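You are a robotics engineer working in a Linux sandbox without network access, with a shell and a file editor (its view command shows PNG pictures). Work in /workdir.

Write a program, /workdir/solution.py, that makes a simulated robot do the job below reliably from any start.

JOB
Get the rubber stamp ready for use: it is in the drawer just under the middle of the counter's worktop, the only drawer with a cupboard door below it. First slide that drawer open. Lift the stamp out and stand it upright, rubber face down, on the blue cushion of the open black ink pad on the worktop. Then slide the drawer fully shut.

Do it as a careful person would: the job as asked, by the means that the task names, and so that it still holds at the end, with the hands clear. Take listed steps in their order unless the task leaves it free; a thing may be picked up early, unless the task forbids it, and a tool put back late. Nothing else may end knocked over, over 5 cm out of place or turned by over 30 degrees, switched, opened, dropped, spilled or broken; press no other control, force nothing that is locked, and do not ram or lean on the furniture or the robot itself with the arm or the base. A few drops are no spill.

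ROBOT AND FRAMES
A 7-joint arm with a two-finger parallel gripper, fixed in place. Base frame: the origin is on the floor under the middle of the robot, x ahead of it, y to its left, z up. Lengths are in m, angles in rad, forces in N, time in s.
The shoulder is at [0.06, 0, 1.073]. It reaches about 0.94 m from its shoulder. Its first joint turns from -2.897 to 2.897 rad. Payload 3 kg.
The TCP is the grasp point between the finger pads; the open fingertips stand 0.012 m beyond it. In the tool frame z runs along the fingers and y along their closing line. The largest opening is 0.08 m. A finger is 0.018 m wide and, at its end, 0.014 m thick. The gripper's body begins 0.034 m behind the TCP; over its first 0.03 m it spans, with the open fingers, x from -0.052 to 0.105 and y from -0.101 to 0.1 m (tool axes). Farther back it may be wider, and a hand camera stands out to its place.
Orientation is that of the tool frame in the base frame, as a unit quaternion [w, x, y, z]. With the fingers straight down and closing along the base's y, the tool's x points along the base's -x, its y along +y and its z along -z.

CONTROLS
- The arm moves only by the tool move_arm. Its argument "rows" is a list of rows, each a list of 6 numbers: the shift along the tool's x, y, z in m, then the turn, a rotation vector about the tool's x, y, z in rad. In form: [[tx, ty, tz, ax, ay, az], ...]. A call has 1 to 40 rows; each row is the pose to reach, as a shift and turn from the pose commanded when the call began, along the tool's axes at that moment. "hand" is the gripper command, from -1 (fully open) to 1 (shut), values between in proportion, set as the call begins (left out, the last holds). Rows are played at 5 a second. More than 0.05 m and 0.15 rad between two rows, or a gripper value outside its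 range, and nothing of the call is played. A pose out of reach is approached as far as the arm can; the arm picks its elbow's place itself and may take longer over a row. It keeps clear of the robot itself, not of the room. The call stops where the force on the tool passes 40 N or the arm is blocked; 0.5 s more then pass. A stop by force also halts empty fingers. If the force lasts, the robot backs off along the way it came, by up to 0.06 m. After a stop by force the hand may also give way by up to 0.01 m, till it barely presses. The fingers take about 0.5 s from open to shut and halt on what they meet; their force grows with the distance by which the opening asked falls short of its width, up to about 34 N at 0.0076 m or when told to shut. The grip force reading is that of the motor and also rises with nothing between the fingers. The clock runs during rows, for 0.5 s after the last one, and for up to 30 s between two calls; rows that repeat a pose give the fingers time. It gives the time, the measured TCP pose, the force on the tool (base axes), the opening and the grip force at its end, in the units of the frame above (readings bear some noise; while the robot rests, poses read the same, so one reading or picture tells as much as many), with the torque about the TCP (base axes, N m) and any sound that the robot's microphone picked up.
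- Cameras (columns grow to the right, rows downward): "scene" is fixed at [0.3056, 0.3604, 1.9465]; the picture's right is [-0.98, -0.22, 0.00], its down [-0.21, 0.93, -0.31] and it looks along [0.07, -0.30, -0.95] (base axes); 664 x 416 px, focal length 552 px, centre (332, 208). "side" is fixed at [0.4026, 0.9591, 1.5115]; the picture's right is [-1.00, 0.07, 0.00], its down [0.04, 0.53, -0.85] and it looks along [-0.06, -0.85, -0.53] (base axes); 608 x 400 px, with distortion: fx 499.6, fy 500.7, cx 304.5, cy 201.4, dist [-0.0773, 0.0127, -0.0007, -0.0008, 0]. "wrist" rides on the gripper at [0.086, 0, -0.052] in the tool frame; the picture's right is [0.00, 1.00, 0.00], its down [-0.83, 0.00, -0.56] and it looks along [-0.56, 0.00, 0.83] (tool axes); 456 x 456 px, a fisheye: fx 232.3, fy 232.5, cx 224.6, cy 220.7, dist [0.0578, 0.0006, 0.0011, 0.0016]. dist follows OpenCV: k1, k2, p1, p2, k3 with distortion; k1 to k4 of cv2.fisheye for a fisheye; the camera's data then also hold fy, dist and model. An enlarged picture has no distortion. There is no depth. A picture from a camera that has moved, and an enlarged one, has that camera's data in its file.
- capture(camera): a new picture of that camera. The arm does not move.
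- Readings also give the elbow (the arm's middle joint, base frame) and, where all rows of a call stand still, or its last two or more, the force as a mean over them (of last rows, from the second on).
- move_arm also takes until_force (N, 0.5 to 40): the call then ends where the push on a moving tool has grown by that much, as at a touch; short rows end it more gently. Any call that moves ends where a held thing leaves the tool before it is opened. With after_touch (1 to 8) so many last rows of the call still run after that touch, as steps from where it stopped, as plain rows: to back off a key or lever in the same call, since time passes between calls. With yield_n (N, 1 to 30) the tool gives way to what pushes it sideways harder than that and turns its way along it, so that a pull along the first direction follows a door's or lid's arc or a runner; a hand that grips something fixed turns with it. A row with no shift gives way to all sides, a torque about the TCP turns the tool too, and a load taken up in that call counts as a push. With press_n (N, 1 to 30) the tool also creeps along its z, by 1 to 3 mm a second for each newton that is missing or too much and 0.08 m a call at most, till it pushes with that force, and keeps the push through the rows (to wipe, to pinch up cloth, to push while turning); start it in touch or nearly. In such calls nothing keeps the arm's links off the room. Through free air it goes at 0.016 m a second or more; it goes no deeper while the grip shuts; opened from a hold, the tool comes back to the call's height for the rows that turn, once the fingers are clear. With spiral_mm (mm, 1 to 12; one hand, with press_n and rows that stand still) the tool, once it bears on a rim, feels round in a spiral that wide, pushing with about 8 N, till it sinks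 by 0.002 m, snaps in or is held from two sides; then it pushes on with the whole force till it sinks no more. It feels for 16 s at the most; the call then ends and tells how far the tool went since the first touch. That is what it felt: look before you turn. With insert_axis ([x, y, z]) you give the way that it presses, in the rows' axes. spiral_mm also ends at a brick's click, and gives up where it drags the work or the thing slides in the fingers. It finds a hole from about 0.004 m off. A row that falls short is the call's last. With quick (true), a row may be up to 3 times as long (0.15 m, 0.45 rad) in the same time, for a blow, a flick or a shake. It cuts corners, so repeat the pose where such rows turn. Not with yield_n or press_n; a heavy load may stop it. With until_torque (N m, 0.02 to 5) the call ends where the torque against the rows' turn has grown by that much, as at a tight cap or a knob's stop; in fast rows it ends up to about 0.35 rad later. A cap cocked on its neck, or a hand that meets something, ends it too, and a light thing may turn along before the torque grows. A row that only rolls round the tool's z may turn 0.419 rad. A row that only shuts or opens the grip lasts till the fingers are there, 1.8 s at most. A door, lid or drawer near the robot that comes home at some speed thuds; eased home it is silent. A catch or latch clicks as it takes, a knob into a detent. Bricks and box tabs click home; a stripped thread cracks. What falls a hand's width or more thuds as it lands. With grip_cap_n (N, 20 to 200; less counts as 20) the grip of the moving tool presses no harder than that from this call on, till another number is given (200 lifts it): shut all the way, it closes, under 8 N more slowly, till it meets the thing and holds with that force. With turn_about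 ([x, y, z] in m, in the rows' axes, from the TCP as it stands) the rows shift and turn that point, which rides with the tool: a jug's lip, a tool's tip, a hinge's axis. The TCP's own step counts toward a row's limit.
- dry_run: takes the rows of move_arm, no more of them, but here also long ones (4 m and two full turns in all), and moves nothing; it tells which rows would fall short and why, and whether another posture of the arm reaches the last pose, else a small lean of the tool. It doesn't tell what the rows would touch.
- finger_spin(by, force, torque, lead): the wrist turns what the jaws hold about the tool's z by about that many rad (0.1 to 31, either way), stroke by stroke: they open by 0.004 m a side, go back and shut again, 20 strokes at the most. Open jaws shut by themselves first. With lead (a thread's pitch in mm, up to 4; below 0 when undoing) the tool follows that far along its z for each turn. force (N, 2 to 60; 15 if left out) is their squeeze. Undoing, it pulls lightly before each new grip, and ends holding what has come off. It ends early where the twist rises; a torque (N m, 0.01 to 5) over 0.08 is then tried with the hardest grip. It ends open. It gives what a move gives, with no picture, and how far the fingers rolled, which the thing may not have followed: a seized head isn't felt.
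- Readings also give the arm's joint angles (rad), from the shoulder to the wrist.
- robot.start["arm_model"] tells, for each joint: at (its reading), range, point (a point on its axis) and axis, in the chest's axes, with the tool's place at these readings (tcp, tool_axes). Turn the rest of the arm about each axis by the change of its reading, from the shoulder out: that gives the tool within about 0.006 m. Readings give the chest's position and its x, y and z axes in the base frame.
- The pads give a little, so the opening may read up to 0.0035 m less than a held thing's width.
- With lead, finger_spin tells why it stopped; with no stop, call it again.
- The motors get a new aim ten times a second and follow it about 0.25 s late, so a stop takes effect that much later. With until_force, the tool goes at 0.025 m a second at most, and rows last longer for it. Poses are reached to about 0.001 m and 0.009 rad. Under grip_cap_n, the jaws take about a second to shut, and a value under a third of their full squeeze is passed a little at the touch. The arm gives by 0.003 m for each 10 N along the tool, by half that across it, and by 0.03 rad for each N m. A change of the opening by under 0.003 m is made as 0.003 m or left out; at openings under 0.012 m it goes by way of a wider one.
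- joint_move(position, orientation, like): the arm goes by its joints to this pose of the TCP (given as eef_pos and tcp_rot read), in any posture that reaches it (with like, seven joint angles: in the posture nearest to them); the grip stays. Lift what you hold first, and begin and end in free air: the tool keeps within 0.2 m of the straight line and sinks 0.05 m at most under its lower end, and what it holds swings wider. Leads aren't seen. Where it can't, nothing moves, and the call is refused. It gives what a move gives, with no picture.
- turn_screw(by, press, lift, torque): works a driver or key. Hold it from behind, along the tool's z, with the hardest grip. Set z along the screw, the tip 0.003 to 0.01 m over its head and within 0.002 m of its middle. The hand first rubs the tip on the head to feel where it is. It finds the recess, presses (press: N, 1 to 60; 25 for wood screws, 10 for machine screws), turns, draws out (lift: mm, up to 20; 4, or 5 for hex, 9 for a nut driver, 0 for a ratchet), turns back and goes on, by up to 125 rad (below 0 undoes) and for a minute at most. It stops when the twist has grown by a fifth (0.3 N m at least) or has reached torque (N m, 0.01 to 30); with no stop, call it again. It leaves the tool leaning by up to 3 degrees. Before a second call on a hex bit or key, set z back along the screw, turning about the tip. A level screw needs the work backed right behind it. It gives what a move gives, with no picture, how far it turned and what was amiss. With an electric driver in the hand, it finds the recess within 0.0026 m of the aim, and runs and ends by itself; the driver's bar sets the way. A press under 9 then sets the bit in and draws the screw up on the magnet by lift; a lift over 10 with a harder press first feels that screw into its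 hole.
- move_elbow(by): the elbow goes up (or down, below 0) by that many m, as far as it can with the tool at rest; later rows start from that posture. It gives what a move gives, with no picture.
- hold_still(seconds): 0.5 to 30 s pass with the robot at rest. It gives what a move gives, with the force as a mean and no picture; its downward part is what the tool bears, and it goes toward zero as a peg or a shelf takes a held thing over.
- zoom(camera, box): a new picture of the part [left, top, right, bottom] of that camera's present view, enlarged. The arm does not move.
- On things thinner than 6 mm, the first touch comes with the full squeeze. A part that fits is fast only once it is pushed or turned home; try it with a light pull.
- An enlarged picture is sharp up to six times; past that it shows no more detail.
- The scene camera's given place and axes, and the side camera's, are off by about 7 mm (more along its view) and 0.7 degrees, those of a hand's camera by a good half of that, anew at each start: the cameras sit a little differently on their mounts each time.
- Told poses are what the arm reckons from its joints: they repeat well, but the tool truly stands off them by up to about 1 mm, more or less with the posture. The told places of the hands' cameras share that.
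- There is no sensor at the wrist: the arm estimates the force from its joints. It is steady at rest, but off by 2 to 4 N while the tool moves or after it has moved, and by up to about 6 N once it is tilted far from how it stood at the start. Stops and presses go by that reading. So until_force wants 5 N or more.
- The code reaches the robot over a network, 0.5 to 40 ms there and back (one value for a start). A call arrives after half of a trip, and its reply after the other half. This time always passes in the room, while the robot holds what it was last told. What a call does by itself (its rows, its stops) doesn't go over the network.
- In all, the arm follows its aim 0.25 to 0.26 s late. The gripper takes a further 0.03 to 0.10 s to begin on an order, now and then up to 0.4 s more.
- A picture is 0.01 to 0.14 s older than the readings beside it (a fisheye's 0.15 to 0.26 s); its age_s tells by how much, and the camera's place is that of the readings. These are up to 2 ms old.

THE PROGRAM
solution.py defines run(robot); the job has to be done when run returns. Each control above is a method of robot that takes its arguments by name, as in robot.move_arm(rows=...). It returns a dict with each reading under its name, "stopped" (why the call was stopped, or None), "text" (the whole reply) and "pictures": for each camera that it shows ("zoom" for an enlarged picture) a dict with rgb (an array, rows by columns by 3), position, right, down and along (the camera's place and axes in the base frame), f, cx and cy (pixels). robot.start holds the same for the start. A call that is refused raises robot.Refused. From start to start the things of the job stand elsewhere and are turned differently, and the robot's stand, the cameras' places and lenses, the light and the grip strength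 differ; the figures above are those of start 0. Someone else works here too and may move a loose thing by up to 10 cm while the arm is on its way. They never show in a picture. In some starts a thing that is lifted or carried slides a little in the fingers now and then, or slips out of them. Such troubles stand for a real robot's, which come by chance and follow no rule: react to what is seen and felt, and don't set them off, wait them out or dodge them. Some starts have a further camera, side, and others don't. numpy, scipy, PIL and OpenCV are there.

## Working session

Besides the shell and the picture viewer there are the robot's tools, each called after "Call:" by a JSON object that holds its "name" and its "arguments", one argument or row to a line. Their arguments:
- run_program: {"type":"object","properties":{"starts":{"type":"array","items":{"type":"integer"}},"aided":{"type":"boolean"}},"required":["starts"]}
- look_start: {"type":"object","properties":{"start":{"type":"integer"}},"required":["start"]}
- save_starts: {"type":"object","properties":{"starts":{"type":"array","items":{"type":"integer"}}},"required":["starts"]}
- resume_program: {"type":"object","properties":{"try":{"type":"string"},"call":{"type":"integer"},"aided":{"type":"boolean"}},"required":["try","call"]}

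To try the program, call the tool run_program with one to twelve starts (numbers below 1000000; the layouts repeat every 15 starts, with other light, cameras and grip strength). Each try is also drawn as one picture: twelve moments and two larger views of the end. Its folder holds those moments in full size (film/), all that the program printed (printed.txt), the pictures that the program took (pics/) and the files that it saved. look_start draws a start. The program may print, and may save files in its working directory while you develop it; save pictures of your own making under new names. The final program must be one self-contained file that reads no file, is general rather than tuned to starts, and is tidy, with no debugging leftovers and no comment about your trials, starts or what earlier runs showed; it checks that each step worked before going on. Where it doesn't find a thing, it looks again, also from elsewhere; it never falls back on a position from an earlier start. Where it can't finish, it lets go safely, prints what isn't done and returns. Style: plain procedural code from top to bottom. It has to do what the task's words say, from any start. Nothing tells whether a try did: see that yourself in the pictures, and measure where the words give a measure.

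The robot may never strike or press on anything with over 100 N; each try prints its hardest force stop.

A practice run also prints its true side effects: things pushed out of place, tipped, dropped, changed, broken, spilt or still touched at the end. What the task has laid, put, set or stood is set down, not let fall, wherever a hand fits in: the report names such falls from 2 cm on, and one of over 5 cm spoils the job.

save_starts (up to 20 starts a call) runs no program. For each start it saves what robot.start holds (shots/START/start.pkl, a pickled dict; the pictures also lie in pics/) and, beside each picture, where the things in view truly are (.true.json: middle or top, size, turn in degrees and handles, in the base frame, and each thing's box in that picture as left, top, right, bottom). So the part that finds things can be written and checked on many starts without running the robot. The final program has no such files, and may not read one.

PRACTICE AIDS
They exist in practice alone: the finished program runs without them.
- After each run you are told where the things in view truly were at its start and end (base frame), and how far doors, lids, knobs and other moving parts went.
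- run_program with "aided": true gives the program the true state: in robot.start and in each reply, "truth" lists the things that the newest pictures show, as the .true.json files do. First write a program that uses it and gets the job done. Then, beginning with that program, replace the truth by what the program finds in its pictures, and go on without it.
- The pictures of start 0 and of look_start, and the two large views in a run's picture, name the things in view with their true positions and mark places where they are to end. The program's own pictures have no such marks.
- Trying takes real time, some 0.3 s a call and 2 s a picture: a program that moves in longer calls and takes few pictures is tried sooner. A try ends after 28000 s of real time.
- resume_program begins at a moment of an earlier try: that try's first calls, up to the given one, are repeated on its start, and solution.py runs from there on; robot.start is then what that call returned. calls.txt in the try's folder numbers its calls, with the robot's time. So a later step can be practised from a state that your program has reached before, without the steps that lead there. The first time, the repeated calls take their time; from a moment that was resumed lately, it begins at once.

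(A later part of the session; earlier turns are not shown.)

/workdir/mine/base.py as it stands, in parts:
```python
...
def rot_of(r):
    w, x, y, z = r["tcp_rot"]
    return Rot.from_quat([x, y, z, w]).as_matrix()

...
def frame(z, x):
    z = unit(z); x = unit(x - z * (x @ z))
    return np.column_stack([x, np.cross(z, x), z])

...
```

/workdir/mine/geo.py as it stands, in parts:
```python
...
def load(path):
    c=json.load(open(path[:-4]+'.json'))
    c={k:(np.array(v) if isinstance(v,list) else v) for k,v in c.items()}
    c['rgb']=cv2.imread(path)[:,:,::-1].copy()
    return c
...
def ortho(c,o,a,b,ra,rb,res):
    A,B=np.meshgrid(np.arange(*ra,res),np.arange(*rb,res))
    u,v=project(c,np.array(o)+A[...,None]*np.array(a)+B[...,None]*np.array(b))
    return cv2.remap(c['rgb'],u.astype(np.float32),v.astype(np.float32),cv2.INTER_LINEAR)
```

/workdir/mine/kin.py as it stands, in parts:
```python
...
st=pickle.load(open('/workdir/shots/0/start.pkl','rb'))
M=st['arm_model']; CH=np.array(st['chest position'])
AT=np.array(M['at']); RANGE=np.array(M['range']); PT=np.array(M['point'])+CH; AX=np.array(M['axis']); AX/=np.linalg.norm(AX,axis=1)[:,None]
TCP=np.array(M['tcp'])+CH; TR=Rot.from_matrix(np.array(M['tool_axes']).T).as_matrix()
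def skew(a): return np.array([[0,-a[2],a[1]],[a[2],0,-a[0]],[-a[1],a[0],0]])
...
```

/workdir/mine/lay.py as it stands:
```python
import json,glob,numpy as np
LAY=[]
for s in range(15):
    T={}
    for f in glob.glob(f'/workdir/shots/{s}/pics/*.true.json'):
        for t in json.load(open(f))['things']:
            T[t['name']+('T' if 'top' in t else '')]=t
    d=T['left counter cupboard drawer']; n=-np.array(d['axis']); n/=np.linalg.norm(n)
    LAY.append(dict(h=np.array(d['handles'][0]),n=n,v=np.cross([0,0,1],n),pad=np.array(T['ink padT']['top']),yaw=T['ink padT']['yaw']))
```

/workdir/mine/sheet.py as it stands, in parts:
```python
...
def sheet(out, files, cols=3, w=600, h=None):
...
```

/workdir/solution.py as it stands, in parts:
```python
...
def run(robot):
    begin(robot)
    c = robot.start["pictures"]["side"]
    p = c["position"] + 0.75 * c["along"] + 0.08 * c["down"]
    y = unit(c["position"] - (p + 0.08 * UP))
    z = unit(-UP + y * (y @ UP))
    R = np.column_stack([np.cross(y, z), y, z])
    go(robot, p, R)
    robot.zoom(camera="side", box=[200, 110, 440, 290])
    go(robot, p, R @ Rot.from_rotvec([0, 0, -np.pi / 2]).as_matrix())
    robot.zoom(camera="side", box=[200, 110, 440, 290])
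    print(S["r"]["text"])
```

View /workdir/mine/a.png

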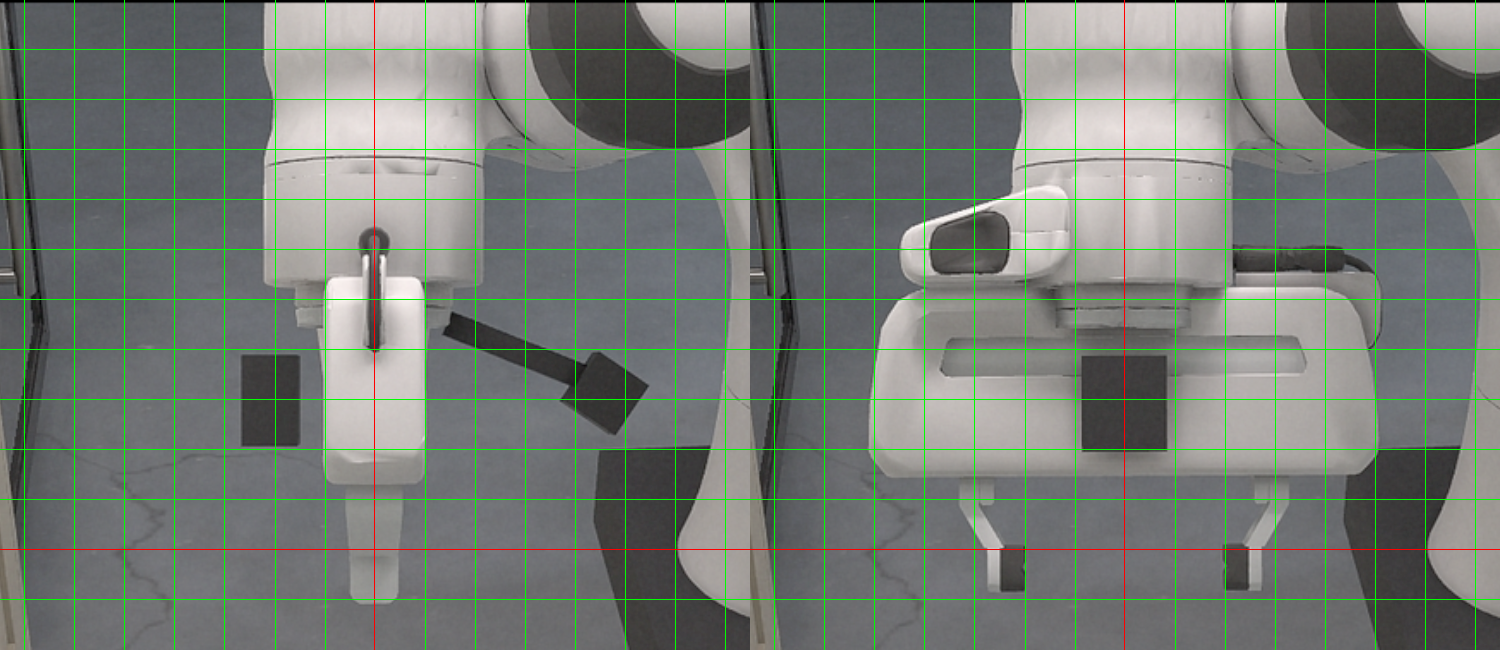

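```bash
cd /workdir; mkdir -p src; cat > src/10_head.py <<'EOF'
"""Open the middle drawer, stand the rubber stamp on the ink pad's cushion, shut the drawer."""
from itertools import product
from types import SimpleNamespace

import cv2
import numpy as np
from scipy import ndimage
from scipy.optimize import minimize
from scipy.spatial.transform import Rotation

UP = np.array([0.0, 0.0, 1.0])

# The counter, in m. Its frame has the origin on the floor under the middle of the shut drawer's
# handle, u pointing into the counter, v to the left and z up.
WORKTOP_Z = 0.910
EDGE_U = -0.010
HANDLE_Z = 0.796
FRONT_U = 0.040
DRAWER_FLOOR_Z = 0.759
DRAWER_HALF_WIDTH = 0.204
DRAWER_TRAVEL = 0.465

# The ink pad's cushion, and the stamp, whose frame is on its rubber face with x along the block.
CUSHION_Z = 0.924
CUSHION_SIZE = np.array([0.096, 0.058])
BLOCK_HALF = np.array([0.031, 0.016])
KNOB = np.array([0.0, 0.0, 0.0615])

CARRY_Z = 1.025
STAND = np.array([[-0.2, -0.13, 0.68], [0.165, 0.215, 0.74]])


# ---------------------------------------------------------------- geometry

def unit(a):
    return a / np.linalg.norm(a, axis=-1, keepdims=True)


def turn(vector):
    return Rotation.from_rotvec(vector).as_matrix()


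def turn_between(first, second):
    """Rotation vector, in base axes, that takes the first orientation to the second."""
    return Rotation.from_matrix(second @ np.swapaxes(first, -1, -2)).as_rotvec()


def pointing(azimuth, tilt=0.0):
    """Fingers down, camera looking toward the azimuth, fingers then tilted toward it."""
    return turn(azimuth * UP) @ turn([0.0, np.pi - tilt, 0.0])


def to_base(job, u, v, z):
    return job.origin + job.axes @ [u, v, z]


def to_counter(job, points):
    return (points - job.origin) @ job.axes


def heading(direction):
    return np.arctan2(direction[..., 1], direction[..., 0])


EOF
cat > src/20_model.py <<'EOF'
# ---------------------------------------------------------------- arm model and clearance

def forward(job, q):
    """Tool places, tool axes, joint points and joint axes for rows of joint angles."""
    model = job.robot.start["arm_model"]
    chest = np.array(job.robot.start["chest position"])
    rot, shift = np.tile(np.eye(3), (len(q), 1, 1)), np.zeros((len(q), 3))
    points, axes = [], []
    for i, (point, axis) in enumerate(zip(chest + model["point"], np.array(model["axis"]))):
        points.append(rot @ point + shift)
        axes.append(rot @ axis)
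        rot = rot @ turn((q[:, i:i + 1] - model["at"][i]) * axis)
        shift = points[-1] - rot @ point
    tool = rot @ np.transpose(model["tool_axes"])
    return rot @ (chest + model["tcp"]) + shift, tool, np.stack(points, 1), np.stack(axes, 1)


def inverse(job, q, place, rot, steps, centring=0.0):
    """Joint angles near q that reach the poses, and which of them do."""
    low, high = np.transpose(job.robot.start["arm_model"]["range"])
    for step in range(steps):
        at, tool, points, axes = forward(job, q)
        error = np.hstack([place - at, 0.3 * turn_between(tool, rot)])
        jac_t = np.concatenate([np.cross(axes, at[:, None] - points), 0.3 * axes], 2)
        jac = jac_t.transpose(0, 2, 1)
        pull = -((2 * q - high - low) / (high - low)) ** 3 * centring * (step < steps - 4)
        wanted = error[:, :, None] - jac @ pull[:, :, None]
        change = pull + (jac_t @ np.linalg.solve(jac @ jac_t + 1e-4 * np.eye(6), wanted))[:, :, 0]
        change /= np.maximum(1, np.abs(change).max(1, keepdims=True) / 0.4)
        q = np.clip(q + change, low, high)
    return q, np.linalg.norm(error, axis=1) < 0.002


def hand_outline():
    """Points on the edges of the gripper's body and of its two cameras, in the tool frame."""
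    body = product([-0.019, 0.019], np.linspace(-0.101, 0.101, 15), [-0.034, -0.058, -0.083, -0.108])
    sensor = product([-0.052], [-0.017, 0, 0.017], [-0.045, -0.063, -0.082])
    camera = [(x, y, z) for x, z in [(0.074, -0.06), (0.096, -0.048), (0.109, -0.07), (0.09, -0.084)]
              for y in (-0.015, 0.015)]
    boss = product([-0.025, 0.025], [-0.09, -0.065], [-0.13, -0.15])
    return np.array([*body, *sensor, *camera, *boss])


def box_distance(points, boxes):
    boxes = np.array(boxes, float)
    outside = [np.maximum(np.maximum(low - points, points - high), 0) for low, high in boxes]
    return np.sqrt(np.min([np.einsum("...i,...i", d, d) for d in outside], 0))


def clearance(job, q, opening):
    """Least distance of the hand and arm from the furniture and from the robot's own stand."""
    at, tool, points, axes = forward(job, q)
    elbow, wrist, along, across = points[:, 3], points[:, 4], axes[:, 4], axes[:, 5]
    balls = [(at - back * tool[:, :, 2], 0.046) for back in (0.13, 0.17, 0.21, 0.25)]
    balls += [(wrist + side * across, 0.057) for side in (0.0, 0.04, 0.08)]
    balls += [(wrist + 0.085 * across - back * along, 0.045) for back in (0.07, 0.14)]
    balls += [(wrist - 0.21 * along, 0.068), (wrist - 0.28 * along, 0.068), (elbow, 0.11)]
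    hand = at[:, None] + hand_outline() @ tool.transpose(0, 2, 1)
    parts = np.concatenate([np.stack([centre for centre, _ in balls], 1), hand], 1)
    radii = np.r_[[radius for _, radius in balls], np.zeros(hand.shape[1])]
    front, side = FRONT_U - opening, DRAWER_HALF_WIDTH
    furniture = [
        [(EDGE_U, -2, 0.87), (1, 2, WORKTOP_Z)],
        [(0.08, -2, 0.87), (1, 2, CUSHION_Z)],
        [(0, -2, 0), (1, -0.38, 0.87)], [(0, 0.38, 0), (1, 2, 0.87)],
        [(FRONT_U, -2, 0), (1, -side, 0.87)], [(FRONT_U, side, 0), (1, 2, 0.87)],
        [(FRONT_U, -side, 0), (1, side, 0.72)],
        [(front, -side, 0.72), (1, side, DRAWER_FLOOR_Z)],
        [(front, -side - 0.016, 0.72), (1, -side, 0.845)],
        [(front, side, 0.72), (1, side + 0.016, 0.845)],
        [(front, -0.238, 0.72), (front + 0.027, 0.238, 0.868)]]
    own = [STAND, [(-0.19, 0.145, 0.7), (-0.14, 0.195, 2.0)]]
    room = np.minimum(box_distance(to_counter(job, parts), furniture), box_distance(parts, own))
    trunk = box_distance(parts, [[(0.02, 0, 0.74), (0.06, 0, 1.07)]]) - 0.1
    return (np.minimum(room, trunk) - radii).min(1)


def rate_paths(job, places, rots, openings):
    """For each path (waypoints along axis 1): the best posture to begin it in, and its merit.

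    The merit runs from 0 (cannot be done) to 1 (ample room in the joints and around the arm)."""
    low, high = np.transpose(job.robot.start["arm_model"]["range"])
    wrists = [(0, 1.0, 0.5), (0, 1.0, -2.2), (-1.6, 1.3, 1.0), (-1.6, 1.3, -2.0), (1.6, 1.3, -0.8)]
    path = np.repeat(np.arange(len(places)), len(wrists))
    q = np.zeros((len(path), 7)) + [0, 0.4, 0, 2.0, 0, 0, 0]
    q[:, 0] = heading(places[path, 0] - job.shoulder)
    q[:, 4:] = np.tile(wrists, (len(places), 1))
    q, reached = inverse(job, q, places[path, 0], rots[path, 0], 30, centring=0.15)
    first, merit = q.copy(), 1.0 * (reached & (q[:, 1] > -1.0))
    for k, opening in enumerate(openings):
        live = np.flatnonzero(merit > 0)
        if len(live) == 0:
            break
        new, reached = inverse(job, q[live], places[path[live], k], rots[path[live], k], 5)
        slack = np.minimum(new - low, high - new).min(1)
        merits = [merit[live], reached & (np.abs(new - q[live]).max(1) < 0.5),
                  (slack - 0.08) / 0.3, (new[:, 3] - 0.6) / 0.4,
                  (clearance(job, new, opening) - 0.003) / 0.025]
        q[live], merit[live] = new, np.min(merits, 0).clip(0)
    ease = np.abs(first[:, 2]) + np.abs(first[:, 4])
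    best = (merit - 0.02 * ease * (merit > 0)).reshape(len(places), -1).argmax(1)
    best += np.arange(len(places)) * len(wrists)
    return first[best], merit[best]


def fill_in(corners, counts):
    """Waypoints (places, rots) that run through the corner poses, so many to each leg."""
    places, rots = [corners[0][0]], [corners[0][1]]
    for (p0, r0), (p1, r1), count in zip(corners, corners[1:], counts):
        for part in np.arange(1, count + 1) / count:
            places.append(p0 + part * (p1 - p0))
            rots.append(turn(part * turn_between(r0, r1)) @ r0)
    return np.array(places), np.array(rots)


EOF
cat > src/50_plan.py <<'EOF'
# ---------------------------------------------------------------- planning the stamp's moves

def way_down(job, place, rot):
    """Corner poses from carrying height down to a pose, keeping off the worktop's edge."""
    near = place - 0.04 * rot[:, 2]
    u, v, z = to_counter(job, near)
    if place[2] < WORKTOP_Z:
        u = min(u, EDGE_U - 0.09)
    return [(to_base(job, u, v, max(z, CARRY_Z)), rot), (near, rot), (place, rot)]


def way_across(job, start, end):
    """Corner poses of a carry that stays over the drawer and the worktop."""
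    (u0, v0, _), (u1, v1, _) = to_counter(job, start[0]), to_counter(job, end[0])
    gate = (start[0] + end[0]) / 2
    if (u0 < EDGE_U + 0.04) != (u1 < EDGE_U + 0.04) or abs(v1 - v0) > 2 * DRAWER_HALF_WIDTH:
        gate = to_base(job, EDGE_U + 0.06, np.clip((v0 + v1) / 2, -0.15, 0.15), gate[2])
    return [(gate, turn(turn_between(start[1], end[1]) / 2) @ start[1]), end]


def grip_pose(stamp, grasp):
    """Tool pose that holds the knob, for a grasp given as the tool's axes in the stamp's frame."""
    place, rot = stamp
    return place + rot @ (KNOB - 0.002 * grasp[:, 2]), rot @ grasp


def plan_move(job, stamp, targets):
    """The best way to take the stamp to one of the target poses with a single grasp, or None."""
    standing = stamp[1][2, 2] > 0.9
    azimuths = np.arange(0, 360, 15 if standing else 90)
    tilts = (0, 20, 35, 45, 53, -20, -35, -45) if standing else (-90, 90, 45, 53)
    options = []
    for azimuth, tilt, target in product(azimuths, tilts, targets):
        grasp = pointing(np.radians(azimuth), np.radians(tilt))
        pick, put = grip_pose(stamp, grasp), grip_pose(target, grasp)
        if max(pick[1][2, 2], put[1][2, 2]) > -0.55:
            continue
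        down, lower = way_down(job, *pick), way_down(job, *put)
        corners = down + down[1::-1] + way_across(job, down[0], lower[0]) + lower[1:]
        swing = np.linalg.norm(turn_between(pick[1], put[1]))
        cost = 0.003 * abs(tilt) + 0.1 * (tilt < 0) + 0.05 * swing
        options.append((grasp, target, cost, *fill_in(corners, [4, 1, 1, 4, 6, 6, 2, 1])))
    if not options:
        return None
    grasps, ends, costs, places, rots = zip(*options)
    postures, merits = rate_paths(job, np.array(places), np.array(rots), [job.opening] * len(places[0]))
    best = np.argmax(np.where(merits > 0, merits - costs, -9))
    if merits[best] == 0:
        return None
    return SimpleNamespace(grasp=grasps[best], target=ends[best], posture=postures[best], merit=merits[best])


def cushion_targets(cushion):
    place, yaw = cushion
    return [(place, turn((yaw + half) * UP)) for half in (0, np.pi)]


EOF
cat > mine/testplan.py <<'EOF'
import sys,time,pickle; sys.path.insert(0,'mine')
from lay import LAY
for f in ('10_head','20_model','50_plan'): exec(open(f'src/{f}.py').read())
np.set_printoptions(precision=2,suppress=True,linewidth=200)
ST=[(.145,.047,-47),(.26,.057,50),(.261,-.046,-106),(.394,.12,-88),(.194,.047,-13),(.226,.022,-19),(.321,-.121,-103),(.252,.135,-127),(.175,-.082,-11),(.409,-.091,58),(.15,-.089,-8),(.352,-.035,106),(.208,-.031,-107),(.385,.088,-162),(.249,-.124,-43)]
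def mkjob(i):
    L=LAY[i]; job=SimpleNamespace(robot=SimpleNamespace(start=pickle.load(open(f'shots/{i}/start.pkl','rb'))))
    job.origin=L['h']*[1,1,0]; job.axes=np.column_stack([L['n'],L['v'],UP]); job.shoulder=np.array([.06,0,1.073])
    job.opening=.437 if i in(9,13) else .465
    return job,L
if __name__=='__main__':
  for i in range(15):
    job,L=mkjob(i); d,v,yaw=ST[i]
    stamp=(to_base(job,d-job.opening,v,DRAWER_FLOOR_Z),turn(np.radians(yaw)*UP))
    t=time.time(); m=plan_move(job,stamp,cushion_targets((L['pad'],np.radians(L['yaw']))))
    if m is None: print(i,None); continue
    R=stamp[1]@m.grasp; R2=m.target[1]@m.grasp
    print(i,'merit %.2f'%m.merit,'az rel n %.0f -> %.0f'%tuple(np.degrees(heading(np.cross(r[:,1],UP)@job.axes)) for r in (R,R2)),'tilt %.0f'%np.degrees(-np.arcsin(R[2,0])),m.posture,'%.1fs'%(time.time()-t))
EOF
python3 mine/testplan.py
```

```text
0 merit 0.81 az rel n 163 -> 169 tilt 0 [ 0.93 -0.32  0.02  2.54  0.01  0.92 -1.9 ] 2.4s
1 merit 1.00 az rel n 95 -> 87 tilt 0 [ 0.29  0.22  0.12  1.9  -0.03  1.02 -0.46] 3.3s
2 merit 1.00 az rel n -16 -> -51 tilt 0 [ 1.15  0.04  0.01  2.14 -0.    0.96  1.45] 3.3s
3 merit 0.48 az rel n 32 -> -59 tilt 35 [ 1.09  0.3  -0.18  1.99 -0.52  0.32  0.83] 1.4s
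4 merit 1.00 az rel n 122 -> 59 tilt 0 [-0.44 -0.01  0.03  2.2   0.    0.95 -0.96] 3.5s
5 merit 1.00 az rel n -19 -> -22 tilt 0 [ 1.51  0.3  -0.16  1.8   0.05  1.05  1.66] 3.3s
6 merit 0.90 az rel n 77 -> 127 tilt 0 [ 0.45 -0.21 -0.05  2.43 -0.01  0.92 -0.94] 2.4s
7 merit 1.00 az rel n 83 -> 22 tilt 45 [ 1.28  0.32 -0.    1.98  1.11  0.13 -1.23] 2.3s
8 merit 0.93 az rel n 139 -> 41 tilt 20 [ 0.87 -0.3  -0.01  2.53  0.43  0.95 -1.82] 2.9s
9 merit 0.33 az rel n 178 -> 114 tilt -45 [ 0.82 -0.06  0.01  2.42 -1.63  0.06 -1.46] 1.5s
10 merit 0.88 az rel n -158 -> -177 tilt 20 [ 1.09 -0.1   0.01  2.28  0.24  1.24 -2.54] 2.2s
11 merit 1.00 az rel n -29 -> 10 tilt 0 [ 0.9  -0.05  0.03  2.26  0.    0.94  1.44] 2.3s
12 merit 1.00 az rel n 43 -> -38 tilt 20 [ 1.37 -0.    0.05  2.28 -0.38  0.62  0.95] 3.7s
13 merit 0.60 az rel n 18 -> 61 tilt 35 [ 1.36  0.19 -0.    2.15 -0.63  0.25  0.83] 1.8s
14 merit 0.90 az rel n 107 -> 123 tilt 0 [ 1.13 -0.18 -0.    2.4  -0.    0.92 -0.74] 2.9s
```

```bash
cd /workdir; cat > src/30_move.py <<'EOF'
# ---------------------------------------------------------------- moving

def note(job, reply, aim=None):
    """Keep the newest readings and the pose that the next rows are counted from."""
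    w, x, y, z = reply["tcp_rot"]
    job.reading = reply
    job.pose = np.array(reply["eef_pos"]), Rotation.from_quat([x, y, z, w]).as_matrix()
    arrived = aim is not None and not reply["stopped"] and np.linalg.norm(job.pose[0] - aim[0]) < 0.006
    if arrived and np.linalg.norm(job.pose[0] - aim[0]) < 0.002:
        job.pose = aim
    return arrived


def as_rows(job, places, rots):
    place, rot = job.pose
    return np.hstack([(places - place) @ rot, Rotation.from_matrix(rot.T @ rots).as_rotvec()]).tolist()


def go(job, place, rot=None, step=0.03, **options):
    """Move the tool along a straight line; tells whether it arrived."""
    rot = job.pose[1] if rot is None else rot
    size = max(np.linalg.norm(place - job.pose[0]) / step, np.linalg.norm(turn_between(job.pose[1], rot)) / 0.1)
    places, rots = fill_in([job.pose, (place, rot)], [int(size) + 1])
    for i in range(1, len(places), 40):
        part = places[i:i + 40], rots[i:i + 40]
        reply = job.robot.move_arm(rows=as_rows(job, *part), **options)
        log("go", part[0][-1], options, reply)  #DBG
        if not note(job, reply, (part[0][-1], part[1][-1])):
            return False
    return True


def go_through(job, corners, step=0.03):
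    for place, rot in corners:
        if not go(job, place, rot, step):
            raise RuntimeError("the arm was stopped on its way")


def set_jaws(job, gap, **options):
    """Drive the jaws to that opening (0 grips) and give the opening that they come to."""
    reply = job.robot.move_arm(rows=[[0.0] * 6] * 3, hand=1 - gap / 0.04, **options)
    log("jaws", gap, options, reply)  #DBG
    note(job, reply, job.pose)
    return reply["finger_gap"]


def swing_to(job, posture):
    """Take the empty hand to a posture by the joints, over a raised posture where that is safer."""
    now = np.array(job.reading["joint angles"])
    routes = []
    for part, lean, unfold in [(0.5, 0, 0), *product((0.2, 0.5, 0.8), (0.15, 0.35, 0), (0, 0.25, 0.5))]:
        via = now + part * (posture - now) - [0, lean, 0, unfold, 0, 0, 0]
        path = np.vstack([np.linspace(now, via, 13)[1:], np.linspace(via, posture, 13)[1:]])
        routes.append((min(clearance(job, path, job.opening)[1:-2].min(), 0.04) - 0.01 * (lean + unfold), path))
    room, path = max(routes, key=lambda route: route[0])
    log("swing", room, posture)  #DBG
    if room < 0.0:
        raise RuntimeError("no clear way for the arm")
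    far = np.abs(posture - now).max() > 1.0
    for q in path[5::6] if far else path[11::12]:
        place, rot, _, _ = forward(job, q[None])
        x, y, z, w = Rotation.from_matrix(rot[0]).as_quat()
        reply = job.robot.joint_move(position=place[0].tolist(), orientation=[w, x, y, z], like=q.tolist())
        log("jm", place[0], q, reply)  #DBG
        note(job, reply)
        if reply["stopped"]:
            raise RuntimeError("the arm was stopped on its way")


def view_from(job, place, rot):
    """Take the empty hand to a pose in free air; tells whether it can get there."""
    postures, merits = rate_paths(job, place[None, None], rot[None, None], [job.opening])
    if merits[0] > 0:
        swing_to(job, postures[0])
    return merits[0] > 0


EOF
cat > src/60_drawer.py <<'EOF'
# ---------------------------------------------------------------- the drawer

def handle_pose(job, opening, yaw, back=0.0):
    """Level hand with one finger over the bar and one under it; a yawed hand grips off centre."""
    off = -0.05 * yaw if abs(yaw) > 0.4 else 0.0
    rot = job.axes @ turn(yaw * UP) @ turn([np.copysign(np.pi / 2, yaw), 0, 0]) @ pointing(0, np.pi / 2)
    return to_base(job, 0.125 * abs(off) - opening, off, job.bar_z) - back * rot[:, 2], rot


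def widest_opening(job):
    """How far the drawer comes out before it nears its end stop or the robot's stand."""
    rim = np.array([(x, y, 0) for x in np.linspace(*STAND[:, 0], 40) for y in np.linspace(*STAND[:, 1], 40)])
    u, v, _ = to_counter(job, rim).T
    return min(DRAWER_TRAVEL, FRONT_U - 0.014 - u[np.abs(v) < 0.26].max(initial=-9))


def plan_pull(job):
    """The hand's yaw under the worktop and further out, the opening, and the posture to begin in."""
    side = -np.copysign(1, -to_counter(job, job.shoulder)[1])
    pairs = [(side * a, side * b) for a, b in product((0.01, 0.17, 0.35), (0.01, 0.17, 0.35, 0.6, 0.85, 1.05))]
    for opening in widest_opening(job) - np.arange(0, 0.2, 0.015):
        paths = []
        for first, second in pairs:
            end = handle_pose(job, opening, second, 0.03)
            corners = [handle_pose(job, 0, first, 0.1), handle_pose(job, 0, first),
                       handle_pose(job, REGRIP_AT, first), handle_pose(job, REGRIP_AT, second),
                       handle_pose(job, opening, second), end, (end[0] + 0.08 * UP, end[1])]
            paths.append(fill_in(corners, [2, 3, 4, 6, 1, 2]))
        openings = np.interp(range(19), [2, 5, 9, 15], [0, REGRIP_AT, REGRIP_AT, opening])
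        postures, merits = rate_paths(job, *map(np.array, zip(*paths)), openings)
        costs = [0.25 * (first != second) + 0.1 * abs(second) for first, second in pairs]
        best = np.argmax(np.where(merits > 0, merits - costs, -9))
        log("pull", opening, np.round(merits, 2), pairs[best], postures[best])  #DBG
        if merits[best] > 0.15:
            return *pairs[best], opening, postures[best]
    raise RuntimeError("the drawer's handle is out of reach")


def take_handle(job, yaw):
    """From just in front of the bar, slide the fingers over it and shut them."""
    if not go(job, *handle_pose(job, job.opening, yaw), step=0.01, until_force=12):
        raise RuntimeError("the hand met something at the handle")
    if not 0.007 < set_jaws(job, 0, yield_n=6) < 0.016:
        raise RuntimeError("the fingers missed the handle")


def slide_drawer(job, opening):
    """Slide the held drawer, easing it into and out of motion so that nothing in it topples."""
    start, first = job.pose[0], job.opening
    count = int(abs(opening - first) / 0.013) + 6
    parts = (1 - np.cos(np.pi * np.arange(1, count + 1) / count)) / 2
    places = start + np.outer(parts * (first - opening), job.axes[:, 0])
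    reply = job.robot.move_arm(rows=as_rows(job, places, np.array([job.pose[1]] * count)), yield_n=8)
    log("slide", opening, reply)  #DBG
    note(job, reply)
    job.opening = first - (job.pose[0] - start) @ job.axes[:, 0]
    if reply["finger_gap"] < 0.007:
        raise RuntimeError("the handle slipped out of the fingers")


def change_grip(job, yaw):
    set_jaws(job, 0.04)
    take_handle(job, yaw)


def leave_handle(job):
    set_jaws(job, 0.05)
    place, rot = job.pose
    go_through(job, [(place - (0.03 + 0.07 * (job.opening < 0.05)) * rot[:, 2], rot)])
    go_through(job, [(job.pose[0] + 0.08 * UP, rot)])


def open_drawer(job):
    first, second, opening, posture = plan_pull(job)
    swing_to(job, posture)
    set_jaws(job, 0.05)
    take_handle(job, first)
    if second != first:
        slide_drawer(job, REGRIP_AT)
        change_grip(job, second)
    slide_drawer(job, opening)
    leave_handle(job)
    job.yaws, job.handle_posture = (first, second), np.array(job.reading["joint angles"])


def shut_drawer(job):
    first, second = job.yaws
    set_jaws(job, 0.05)
    swing_to(job, job.handle_posture)
    go_through(job, [handle_pose(job, job.opening, second, 0.03)])
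    take_handle(job, second)
    if second != first:
        slide_drawer(job, REGRIP_AT)
        change_grip(job, first)
    slide_drawer(job, 0.008)
    start = job.pose[0]
    go(job, start + (job.opening + 0.008) * job.axes[:, 0], step=0.001, until_force=12)
    job.opening -= (job.pose[0] - start) @ job.axes[:, 0]
    log("shut", job.opening)  #DBG
    leave_handle(job)


EOF
sed -i 's/^CARRY_Z = 1.025/CARRY_Z = 1.025\nREGRIP_AT = 0.15/' src/10_head.py
cat > mine/dbg.py <<'EOF'
np.set_printoptions(precision=3, suppress=True, linewidth=250)
def log(*a):
    out = []
    for x in a:
        if isinstance(x, dict) and "eef_pos" in x:
            extra = [l for l in x["text"].split("\n") if l.split(":")[0] not in ("time_s", "eef_pos", "tcp_rot", "contact_force", "moment", "finger_gap", "grasp_force", "joint angles", "elbow", "chest position", "chest axes", "mean force") and not l.startswith("joints allow")]
            out.append(f'-> t={x["time_s"]} {x["eef_pos"]} F={x["contact_force"]} gap={x["finger_gap"]} q={x["joint angles"]} {x["stopped"] or ""} {extra or ""}')
        elif isinstance(x, float): out.append("%.4f" % x)
        else: out.append(str(x))
    open("log.txt", "a").write(" ".join(out) + "\n")


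EOF
cat > mine/aided.py <<'EOF'
def true_thing(reply, name, key):
    for t in reply["truth"]:
        if name in t["name"] and key in t:
            return t

def true_stamp(job, tag):
    t = true_thing(job.robot.capture(camera="wrist"), "stamp", "centre")
    log("STAMP", tag, t, "tcp", job.pose[0])
    if t is None: return None
    return np.array([*t["centre"][:2], t["foot_top_z"][0]]), turn(np.radians(t["yaw"]) * UP)

def run(robot):
    job = SimpleNamespace(robot=robot, opening=0.0, bar_z=HANDLE_Z)
    job.shoulder = np.array(robot.start["chest position"]) + robot.start["arm_model"]["point"][0]
    note(job, robot.start)
    d = true_thing(robot.start, "drawer", "axis"); n = -unit(np.array(d["axis"]))
    job.origin = np.array(d["handles"][0]) * [1, 1, 0]; job.axes = turn(heading(n) * UP)
    az = heading(n)
    view_from(job, to_base(job, -0.22, -0.05, 1.15), pointing(az))
    robot.capture(camera="wrist")
    open_drawer(job)
    set_jaws(job, 0.08)
    view_from(job, to_base(job, -0.12, 0, 1.1), pointing(az))
    stamp = true_stamp(job, "first")
    pad = true_thing(robot.capture(camera="scene"), "pad", "top") or true_thing(robot.start, "pad", "top")
    move = plan_move(job, stamp, cushion_targets((np.array(pad["top"]), np.radians(pad["yaw"]))))
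    log(move)
    swing_to(job, move.posture)
    stamp = true_stamp(job, "hover") or stamp
    down = way_down(job, *grip_pose(stamp, move.grasp))
    go_through(job, down[:2])
    stamp = true_stamp(job, "near") or stamp
    down = way_down(job, *grip_pose(stamp, move.grasp))
    go_through(job, down[1:], 0.01)
    set_jaws(job, 0)
    true_stamp(job, "gripped")
    go_through(job, down[1::-1], 0.02)
    true_stamp(job, "lifted")
    lower = way_down(job, *grip_pose(move.target, move.grasp))
    go_through(job, way_across(job, down[0], lower[0]), 0.02)
    true_stamp(job, "carried")
    log("PAD", pad, true_thing(robot.capture(camera="scene"), "pad", "top"))
    go_through(job, [(lower[2][0] + 0.012 * UP, lower[2][1])], 0.01)
    go(job, lower[2][0] - 0.006 * UP, step=0.001, until_force=6)
    true_stamp(job, "down")
    set_jaws(job, 0.08)
    go_through(job, lower[1::-1], 0.02)
    true_stamp(job, "left")
    shut_drawer(job)
EOF
cat src/10_head.py mine/dbg.py src/20_model.py src/30_move.py src/50_plan.py src/60_drawer.py mine/aided.py > solution.py
cat > mine/testpull.py <<'EOF'
import sys; sys.path.insert(0,'mine')
from testplan import *
exec(open('src/60_drawer.py').read())
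log=print
for i in [0,1,2,3,4,5,7,9,10,11,13]:
    job,L=mkjob(i); job.bar_z=HANDLE_Z; print(i); plan_pull(job)
print(handle_pose(job,0,-.1)[1].T@job.axes)
EOF
python3 mine/testpull.py
```

```text
0
pull 0.465 [0.43 0.83 0.83 0.83 0.83 0.31 0.4  0.69 0.69 0.69 0.69 0.31 0.38 0.5  0.5  0.5  0.5  0.31] (np.float64(-0.17), np.float64(-0.17)) [ 0.89  0.76  0.02  2.21 -2.07  1.5   1.41]
1
pull 0.465 [0.83 0.83 0.83 0.68 0.   0.   0.69 0.69 0.69 0.68 0.   0.   0.5  0.5  0.5  0.5  0.   0.  ] (np.float64(-0.01), np.float64(-0.01)) [ 0.57  0.87 -0.05  1.94 -1.78  1.46  1.25]
2
pull 0.465 [0.83 0.83 0.83 0.   0.   0.   0.69 0.69 0.69 0.   0.   0.   0.5  0.5  0.5  0.   0.   0.  ] (np.float64(-0.01), np.float64(-0.01)) [ 1.33  0.92  0.04  1.81 -1.78  1.52  1.17]
3
pull 0.43899999999999995 [0.83 0.83 0.83 0.83 0.83 0.   0.69 0.69 0.69 0.69 0.69 0.   0.5  0.5  0.5  0.5  0.5  0.  ] (np.float64(-0.01), np.float64(-0.01)) [ 1.11  0.83  0.    2.02 -2.    1.45  1.31]
4
pull 0.465 [0.83 0.83 0.83 0.83 0.83 0.1  0.69 0.69 0.69 0.69 0.69 0.11 0.5  0.5  0.5  0.5  0.5  0.19] (np.float64(-0.01), np.float64(-0.01)) [-0.35  0.8  -0.04  2.1  -1.92  1.46  1.35]
5
pull 0.465 [0.31 0.   0.   0.   0.   0.   0.13 0.   0.   0.   0.   0.   0.   0.   0.   0.   0.   0.  ] (np.float64(-0.01), np.float64(-0.01)) [ 1.4   1.    0.07  1.66 -1.7   1.57  1.08]
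7
pull 0.465 [0.83 0.83 0.83 0.   0.   0.   0.69 0.69 0.69 0.   0.   0.   0.5  0.5  0.5  0.   0.   0.  ] (np.float64(-0.01), np.float64(-0.01)) [ 1.27  0.95 -0.01  1.76 -1.83  1.45  1.16]
9
pull 0.43541482630701106 [0.   0.   0.   0.   0.   0.31 0.   0.   0.   0.   0.   0.31 0.   0.   0.   0.   0.   0.31] (np.float64(-0.01), np.float64(-1.05)) [ 1.51  0.72 -0.17  2.35 -2.54  1.44  1.61]
10
pull 0.465 [0.83 0.83 0.83 0.83 0.   0.   0.69 0.69 0.69 0.69 0.   0.   0.5  0.5  0.5  0.5  0.   0.  ] (np.float64(-0.01), np.float64(-0.01)) [ 1.22  0.87  0.02  1.94 -1.88  1.48  1.25]
11
pull 0.33899999999999997 [0.83 0.83 0.83 0.83 0.83 0.22 0.69 0.69 0.69 0.69 0.69 0.23 0.5  0.5  0.5  0.5  0.5  0.31] (np.float64(-0.01), np.float64(-0.01)) [ 1.53  0.8  -0.21  2.13 -1.71  1.39  1.38]
13
pull 0.4354148263070111 [0.   0.   0.   0.   0.81 0.31 0.   0.   0.   0.   0.69 0.31 0.   0.   0.   0.   0.5  0.31] (np.float64(-0.01), np.float64(-0.85)) [ 1.41  0.76  0.08  2.19 -2.45  1.46  1.41]
[[-0.1 -1.  -0. ]
 [ 0.   0.  -1. ]
 [ 1.  -0.1  0. ]]
```

```bash
cd /workdir; cat src/10_head.py mine/dbg.py src/20_model.py src/30_move.py src/50_plan.py src/60_drawer.py > solution.py; cat >> solution.py <<'EOF'
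def run(robot):
    job = SimpleNamespace(robot=robot, opening=0.0, bar_z=HANDLE_Z)
    job.shoulder = np.array(robot.start["chest position"]) + robot.start["arm_model"]["point"][0]
    note(job, robot.start)
    d = [t for t in robot.start["truth"] if "drawer" in t["name"]][0]; n = -unit(np.array(d["axis"]))
    job.origin = np.array(d["handles"][0]) * [1, 1, 0]; job.axes = turn(heading(n) * UP)
    az = heading(n)
    view_from(job, to_base(job, -0.22, -0.05, 1.15), pointing(az))
    first, second, opening, posture = plan_pull(job)
    swing_to(job, posture)
    set_jaws(job, 0.05)
    take_handle(job, first)
    if second != first:
        slide_drawer(job, REGRIP_AT)
        change_grip(job, second)
    slide_drawer(job, opening)
    p = job.pose[0]
    ok = go(job, p - (0.47 - opening) * n, step=0.0015, until_force=10)
    print("planned", opening, "got", job.opening - (job.pose[0] - p) @ n, ok, job.reading["stopped"], job.reading["contact_force"])
    robot.capture(camera="wrist"); robot.capture(camera="side"); robot.capture(camera="scene")
EOF
```

```text
(no output)
```

Call:
{"name": "run_program", "arguments": {
  "starts": [11,9],
  "aided": true
}}

```text
start 11: the program ran to its end; ended at 26 s after 14 calls; force stops 0; side effects: counter u2 drawer1 is still touched; stamp was dragged, not carried; picture: runs/011_start11/film.png
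truly, at the start (base frame, m): left counter cupboard drawer middle [0.726, 0.447, 0.779], slid to 0.0 (shut 0.0, open 0.475); ink pad top [0.686, 0.162, 0.924], turned 145.0 degrees; kitchen scale tare button middle [0.592, 0.345, 0.929], slid to -0.0 (shut 0.0, open 0.002)
truly, at the end (base frame, m): left counter cupboard drawer middle [0.368, 0.447, 0.779], slid to 0.358 (shut 0.0, open 0.475); rubber stamp middle [0.472, 0.412, 0.798], turned 106.0 degrees; ink pad top [0.686, 0.162, 0.924], turned 145.0 degrees
truly, parts that move: left counter cupboard drawer slides from 0 (shut) to 475 (open) mm: 0 at the start, 0 to 358 on the way, 358 at the end; kitchen scale tare button slides from 0 (shut) to 2 (open) mm: -0 at the start, -0 to -0 on the way, -0 at the end; left counter cupboard door turns from 0 (shut) to 94 (open) degrees: 0 at the start, 0 to 0 on the way, 0 at the end
planned 0.33899999999999997 got 0.35829999999999995 False stopped in row 19: the force on the tool changed by as much as was asked; the commanded pose now lies on the row's line, as far along as the tool got [-1.3, -0.8, 1.5]

start 9: the program ran to its end; ended at 37 s after 18 calls; force stops 0; side effects: counter u2 drawer1 is still touched; stamp was dragged, not carried; picture: runs/011_start9/film.png
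truly, at the start (base frame, m): left counter cupboard drawer middle [0.55, 0.759, 0.779], slid to 0.0 (shut 0.0, open 0.475); ink pad top [0.672, 0.421, 0.924], turned 174.0 degrees; ink pad middle [0.669, 0.385, 0.918], turned 174.0 degrees
truly, at the end (base frame, m): left counter cupboard drawer middle [0.229, 0.438, 0.779], slid to 0.4542 (shut 0.0, open 0.475); rubber stamp middle [0.407, 0.488, 0.798], turned 58.0 degrees; ink pad top [0.672, 0.421, 0.924], turned 174.0 degrees
truly, parts that move: left counter cupboard drawer slides from 0 (shut) to 475 (open) mm: 0 at the start, 0 to 454.2 on the way, 454.2 at the end; kitchen scale tare button slides from 0 (shut) to 2 (open) mm: -0 at the start, -0 to -0 on the way, -0 at the end; left counter cupboard door turns from 0 (shut) to 94 (open) degrees: 0 at the start, 0 to 0 on the way, 0 at the end
planned 0.435414826307011 got 0.4535382894530515 False stopped in row 17: the force on the tool changed by as much as was asked; the commanded pose now lies on the row's line, as far along as the tool got [2.4, -3.2, -2.4]
```

```bash
cd /workdir; python3 - <<'EOF'
import sys,os,glob,pickle; sys.path.insert(0,'mine')
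from geo import *; from sheet import sheet; from base import *
ims=[]
for s in [0,2,3,7,10,11,14,15,22,25]:
    st=pickle.load(open(f'shots/{s}/start.pkl','rb')); c=st['pictures']['wrist']; R=rot_of(st); p=np.array(st['eef_pos'])
    print(s,c['f'],c['fy'],c['cx'],c['cy'],c['dist'],np.round((c['position']-p)@R,4))
    im=ortho(c,p+0.009*R[:,0],R[:,1],-R[:,2],(-.065,.065),(-.025,.025),.00016)[:,:,::-1].copy()
    im=(255*(im/255.)**.6).astype(np.uint8)
    for y in (-.054,-.04,.04,.054): cv2.line(im,(int((y+.065)/.00016),0),(int((y+.065)/.00016),400),(0,255,0),1)
    for z in (-.012,.007): cv2.line(im,(0,int((z+.025)/.00016)),(900,int((z+.025)/.00016)),(0,255,0),1)
    cv2.putText(im,f'{s}',(400,16),0,.5,(0,255,255),1)
    ims.append(im)
sheet('mine/a.png',ims,2,812,312)
EOF
```

```text
0 232.3 232.5 224.6 220.7 [0.0578 0.0006 0.0011 0.0016] [ 0.086   0.0001 -0.0524]
2 232.3 232.5 224.6 220.7 [0.0578 0.0006 0.0011 0.0016] [ 0.0863 -0.0004 -0.0521]
3 232.3 232.5 224.6 220.7 [0.0578 0.0006 0.0011 0.0016] [ 0.0865  0.0009 -0.0521]
7 232.3 232.5 224.6 220.7 [0.0578 0.0006 0.0011 0.0016] [ 0.0864  0.0004 -0.0521]
10 232.3 232.5 224.6 220.7 [0.0578 0.0006 0.0011 0.0016] [ 0.0863 -0.0003 -0.0521]
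11 232.3 232.5 224.6 220.7 [0.0578 0.0006 0.0011 0.0016] [ 0.0863  0.0003 -0.0519]
14 232.3 232.5 224.6 220.7 [0.0578 0.0006 0.0011 0.0016] [ 0.0865 -0.0001 -0.0518]
15 232.3 232.5 224.6 220.7 [0.0578 0.0006 0.0011 0.0016] [ 0.0867  0.0002 -0.0522]
22 232.3 232.5 224.6 220.7 [0.0578 0.0006 0.0011 0.0016] [ 0.0868 -0.0004 -0.0515]
25 232.3 232.5 224.6 220.7 [0.0578 0.0006 0.0011 0.0016] [ 0.0862  0.0007 -0.0521]
```

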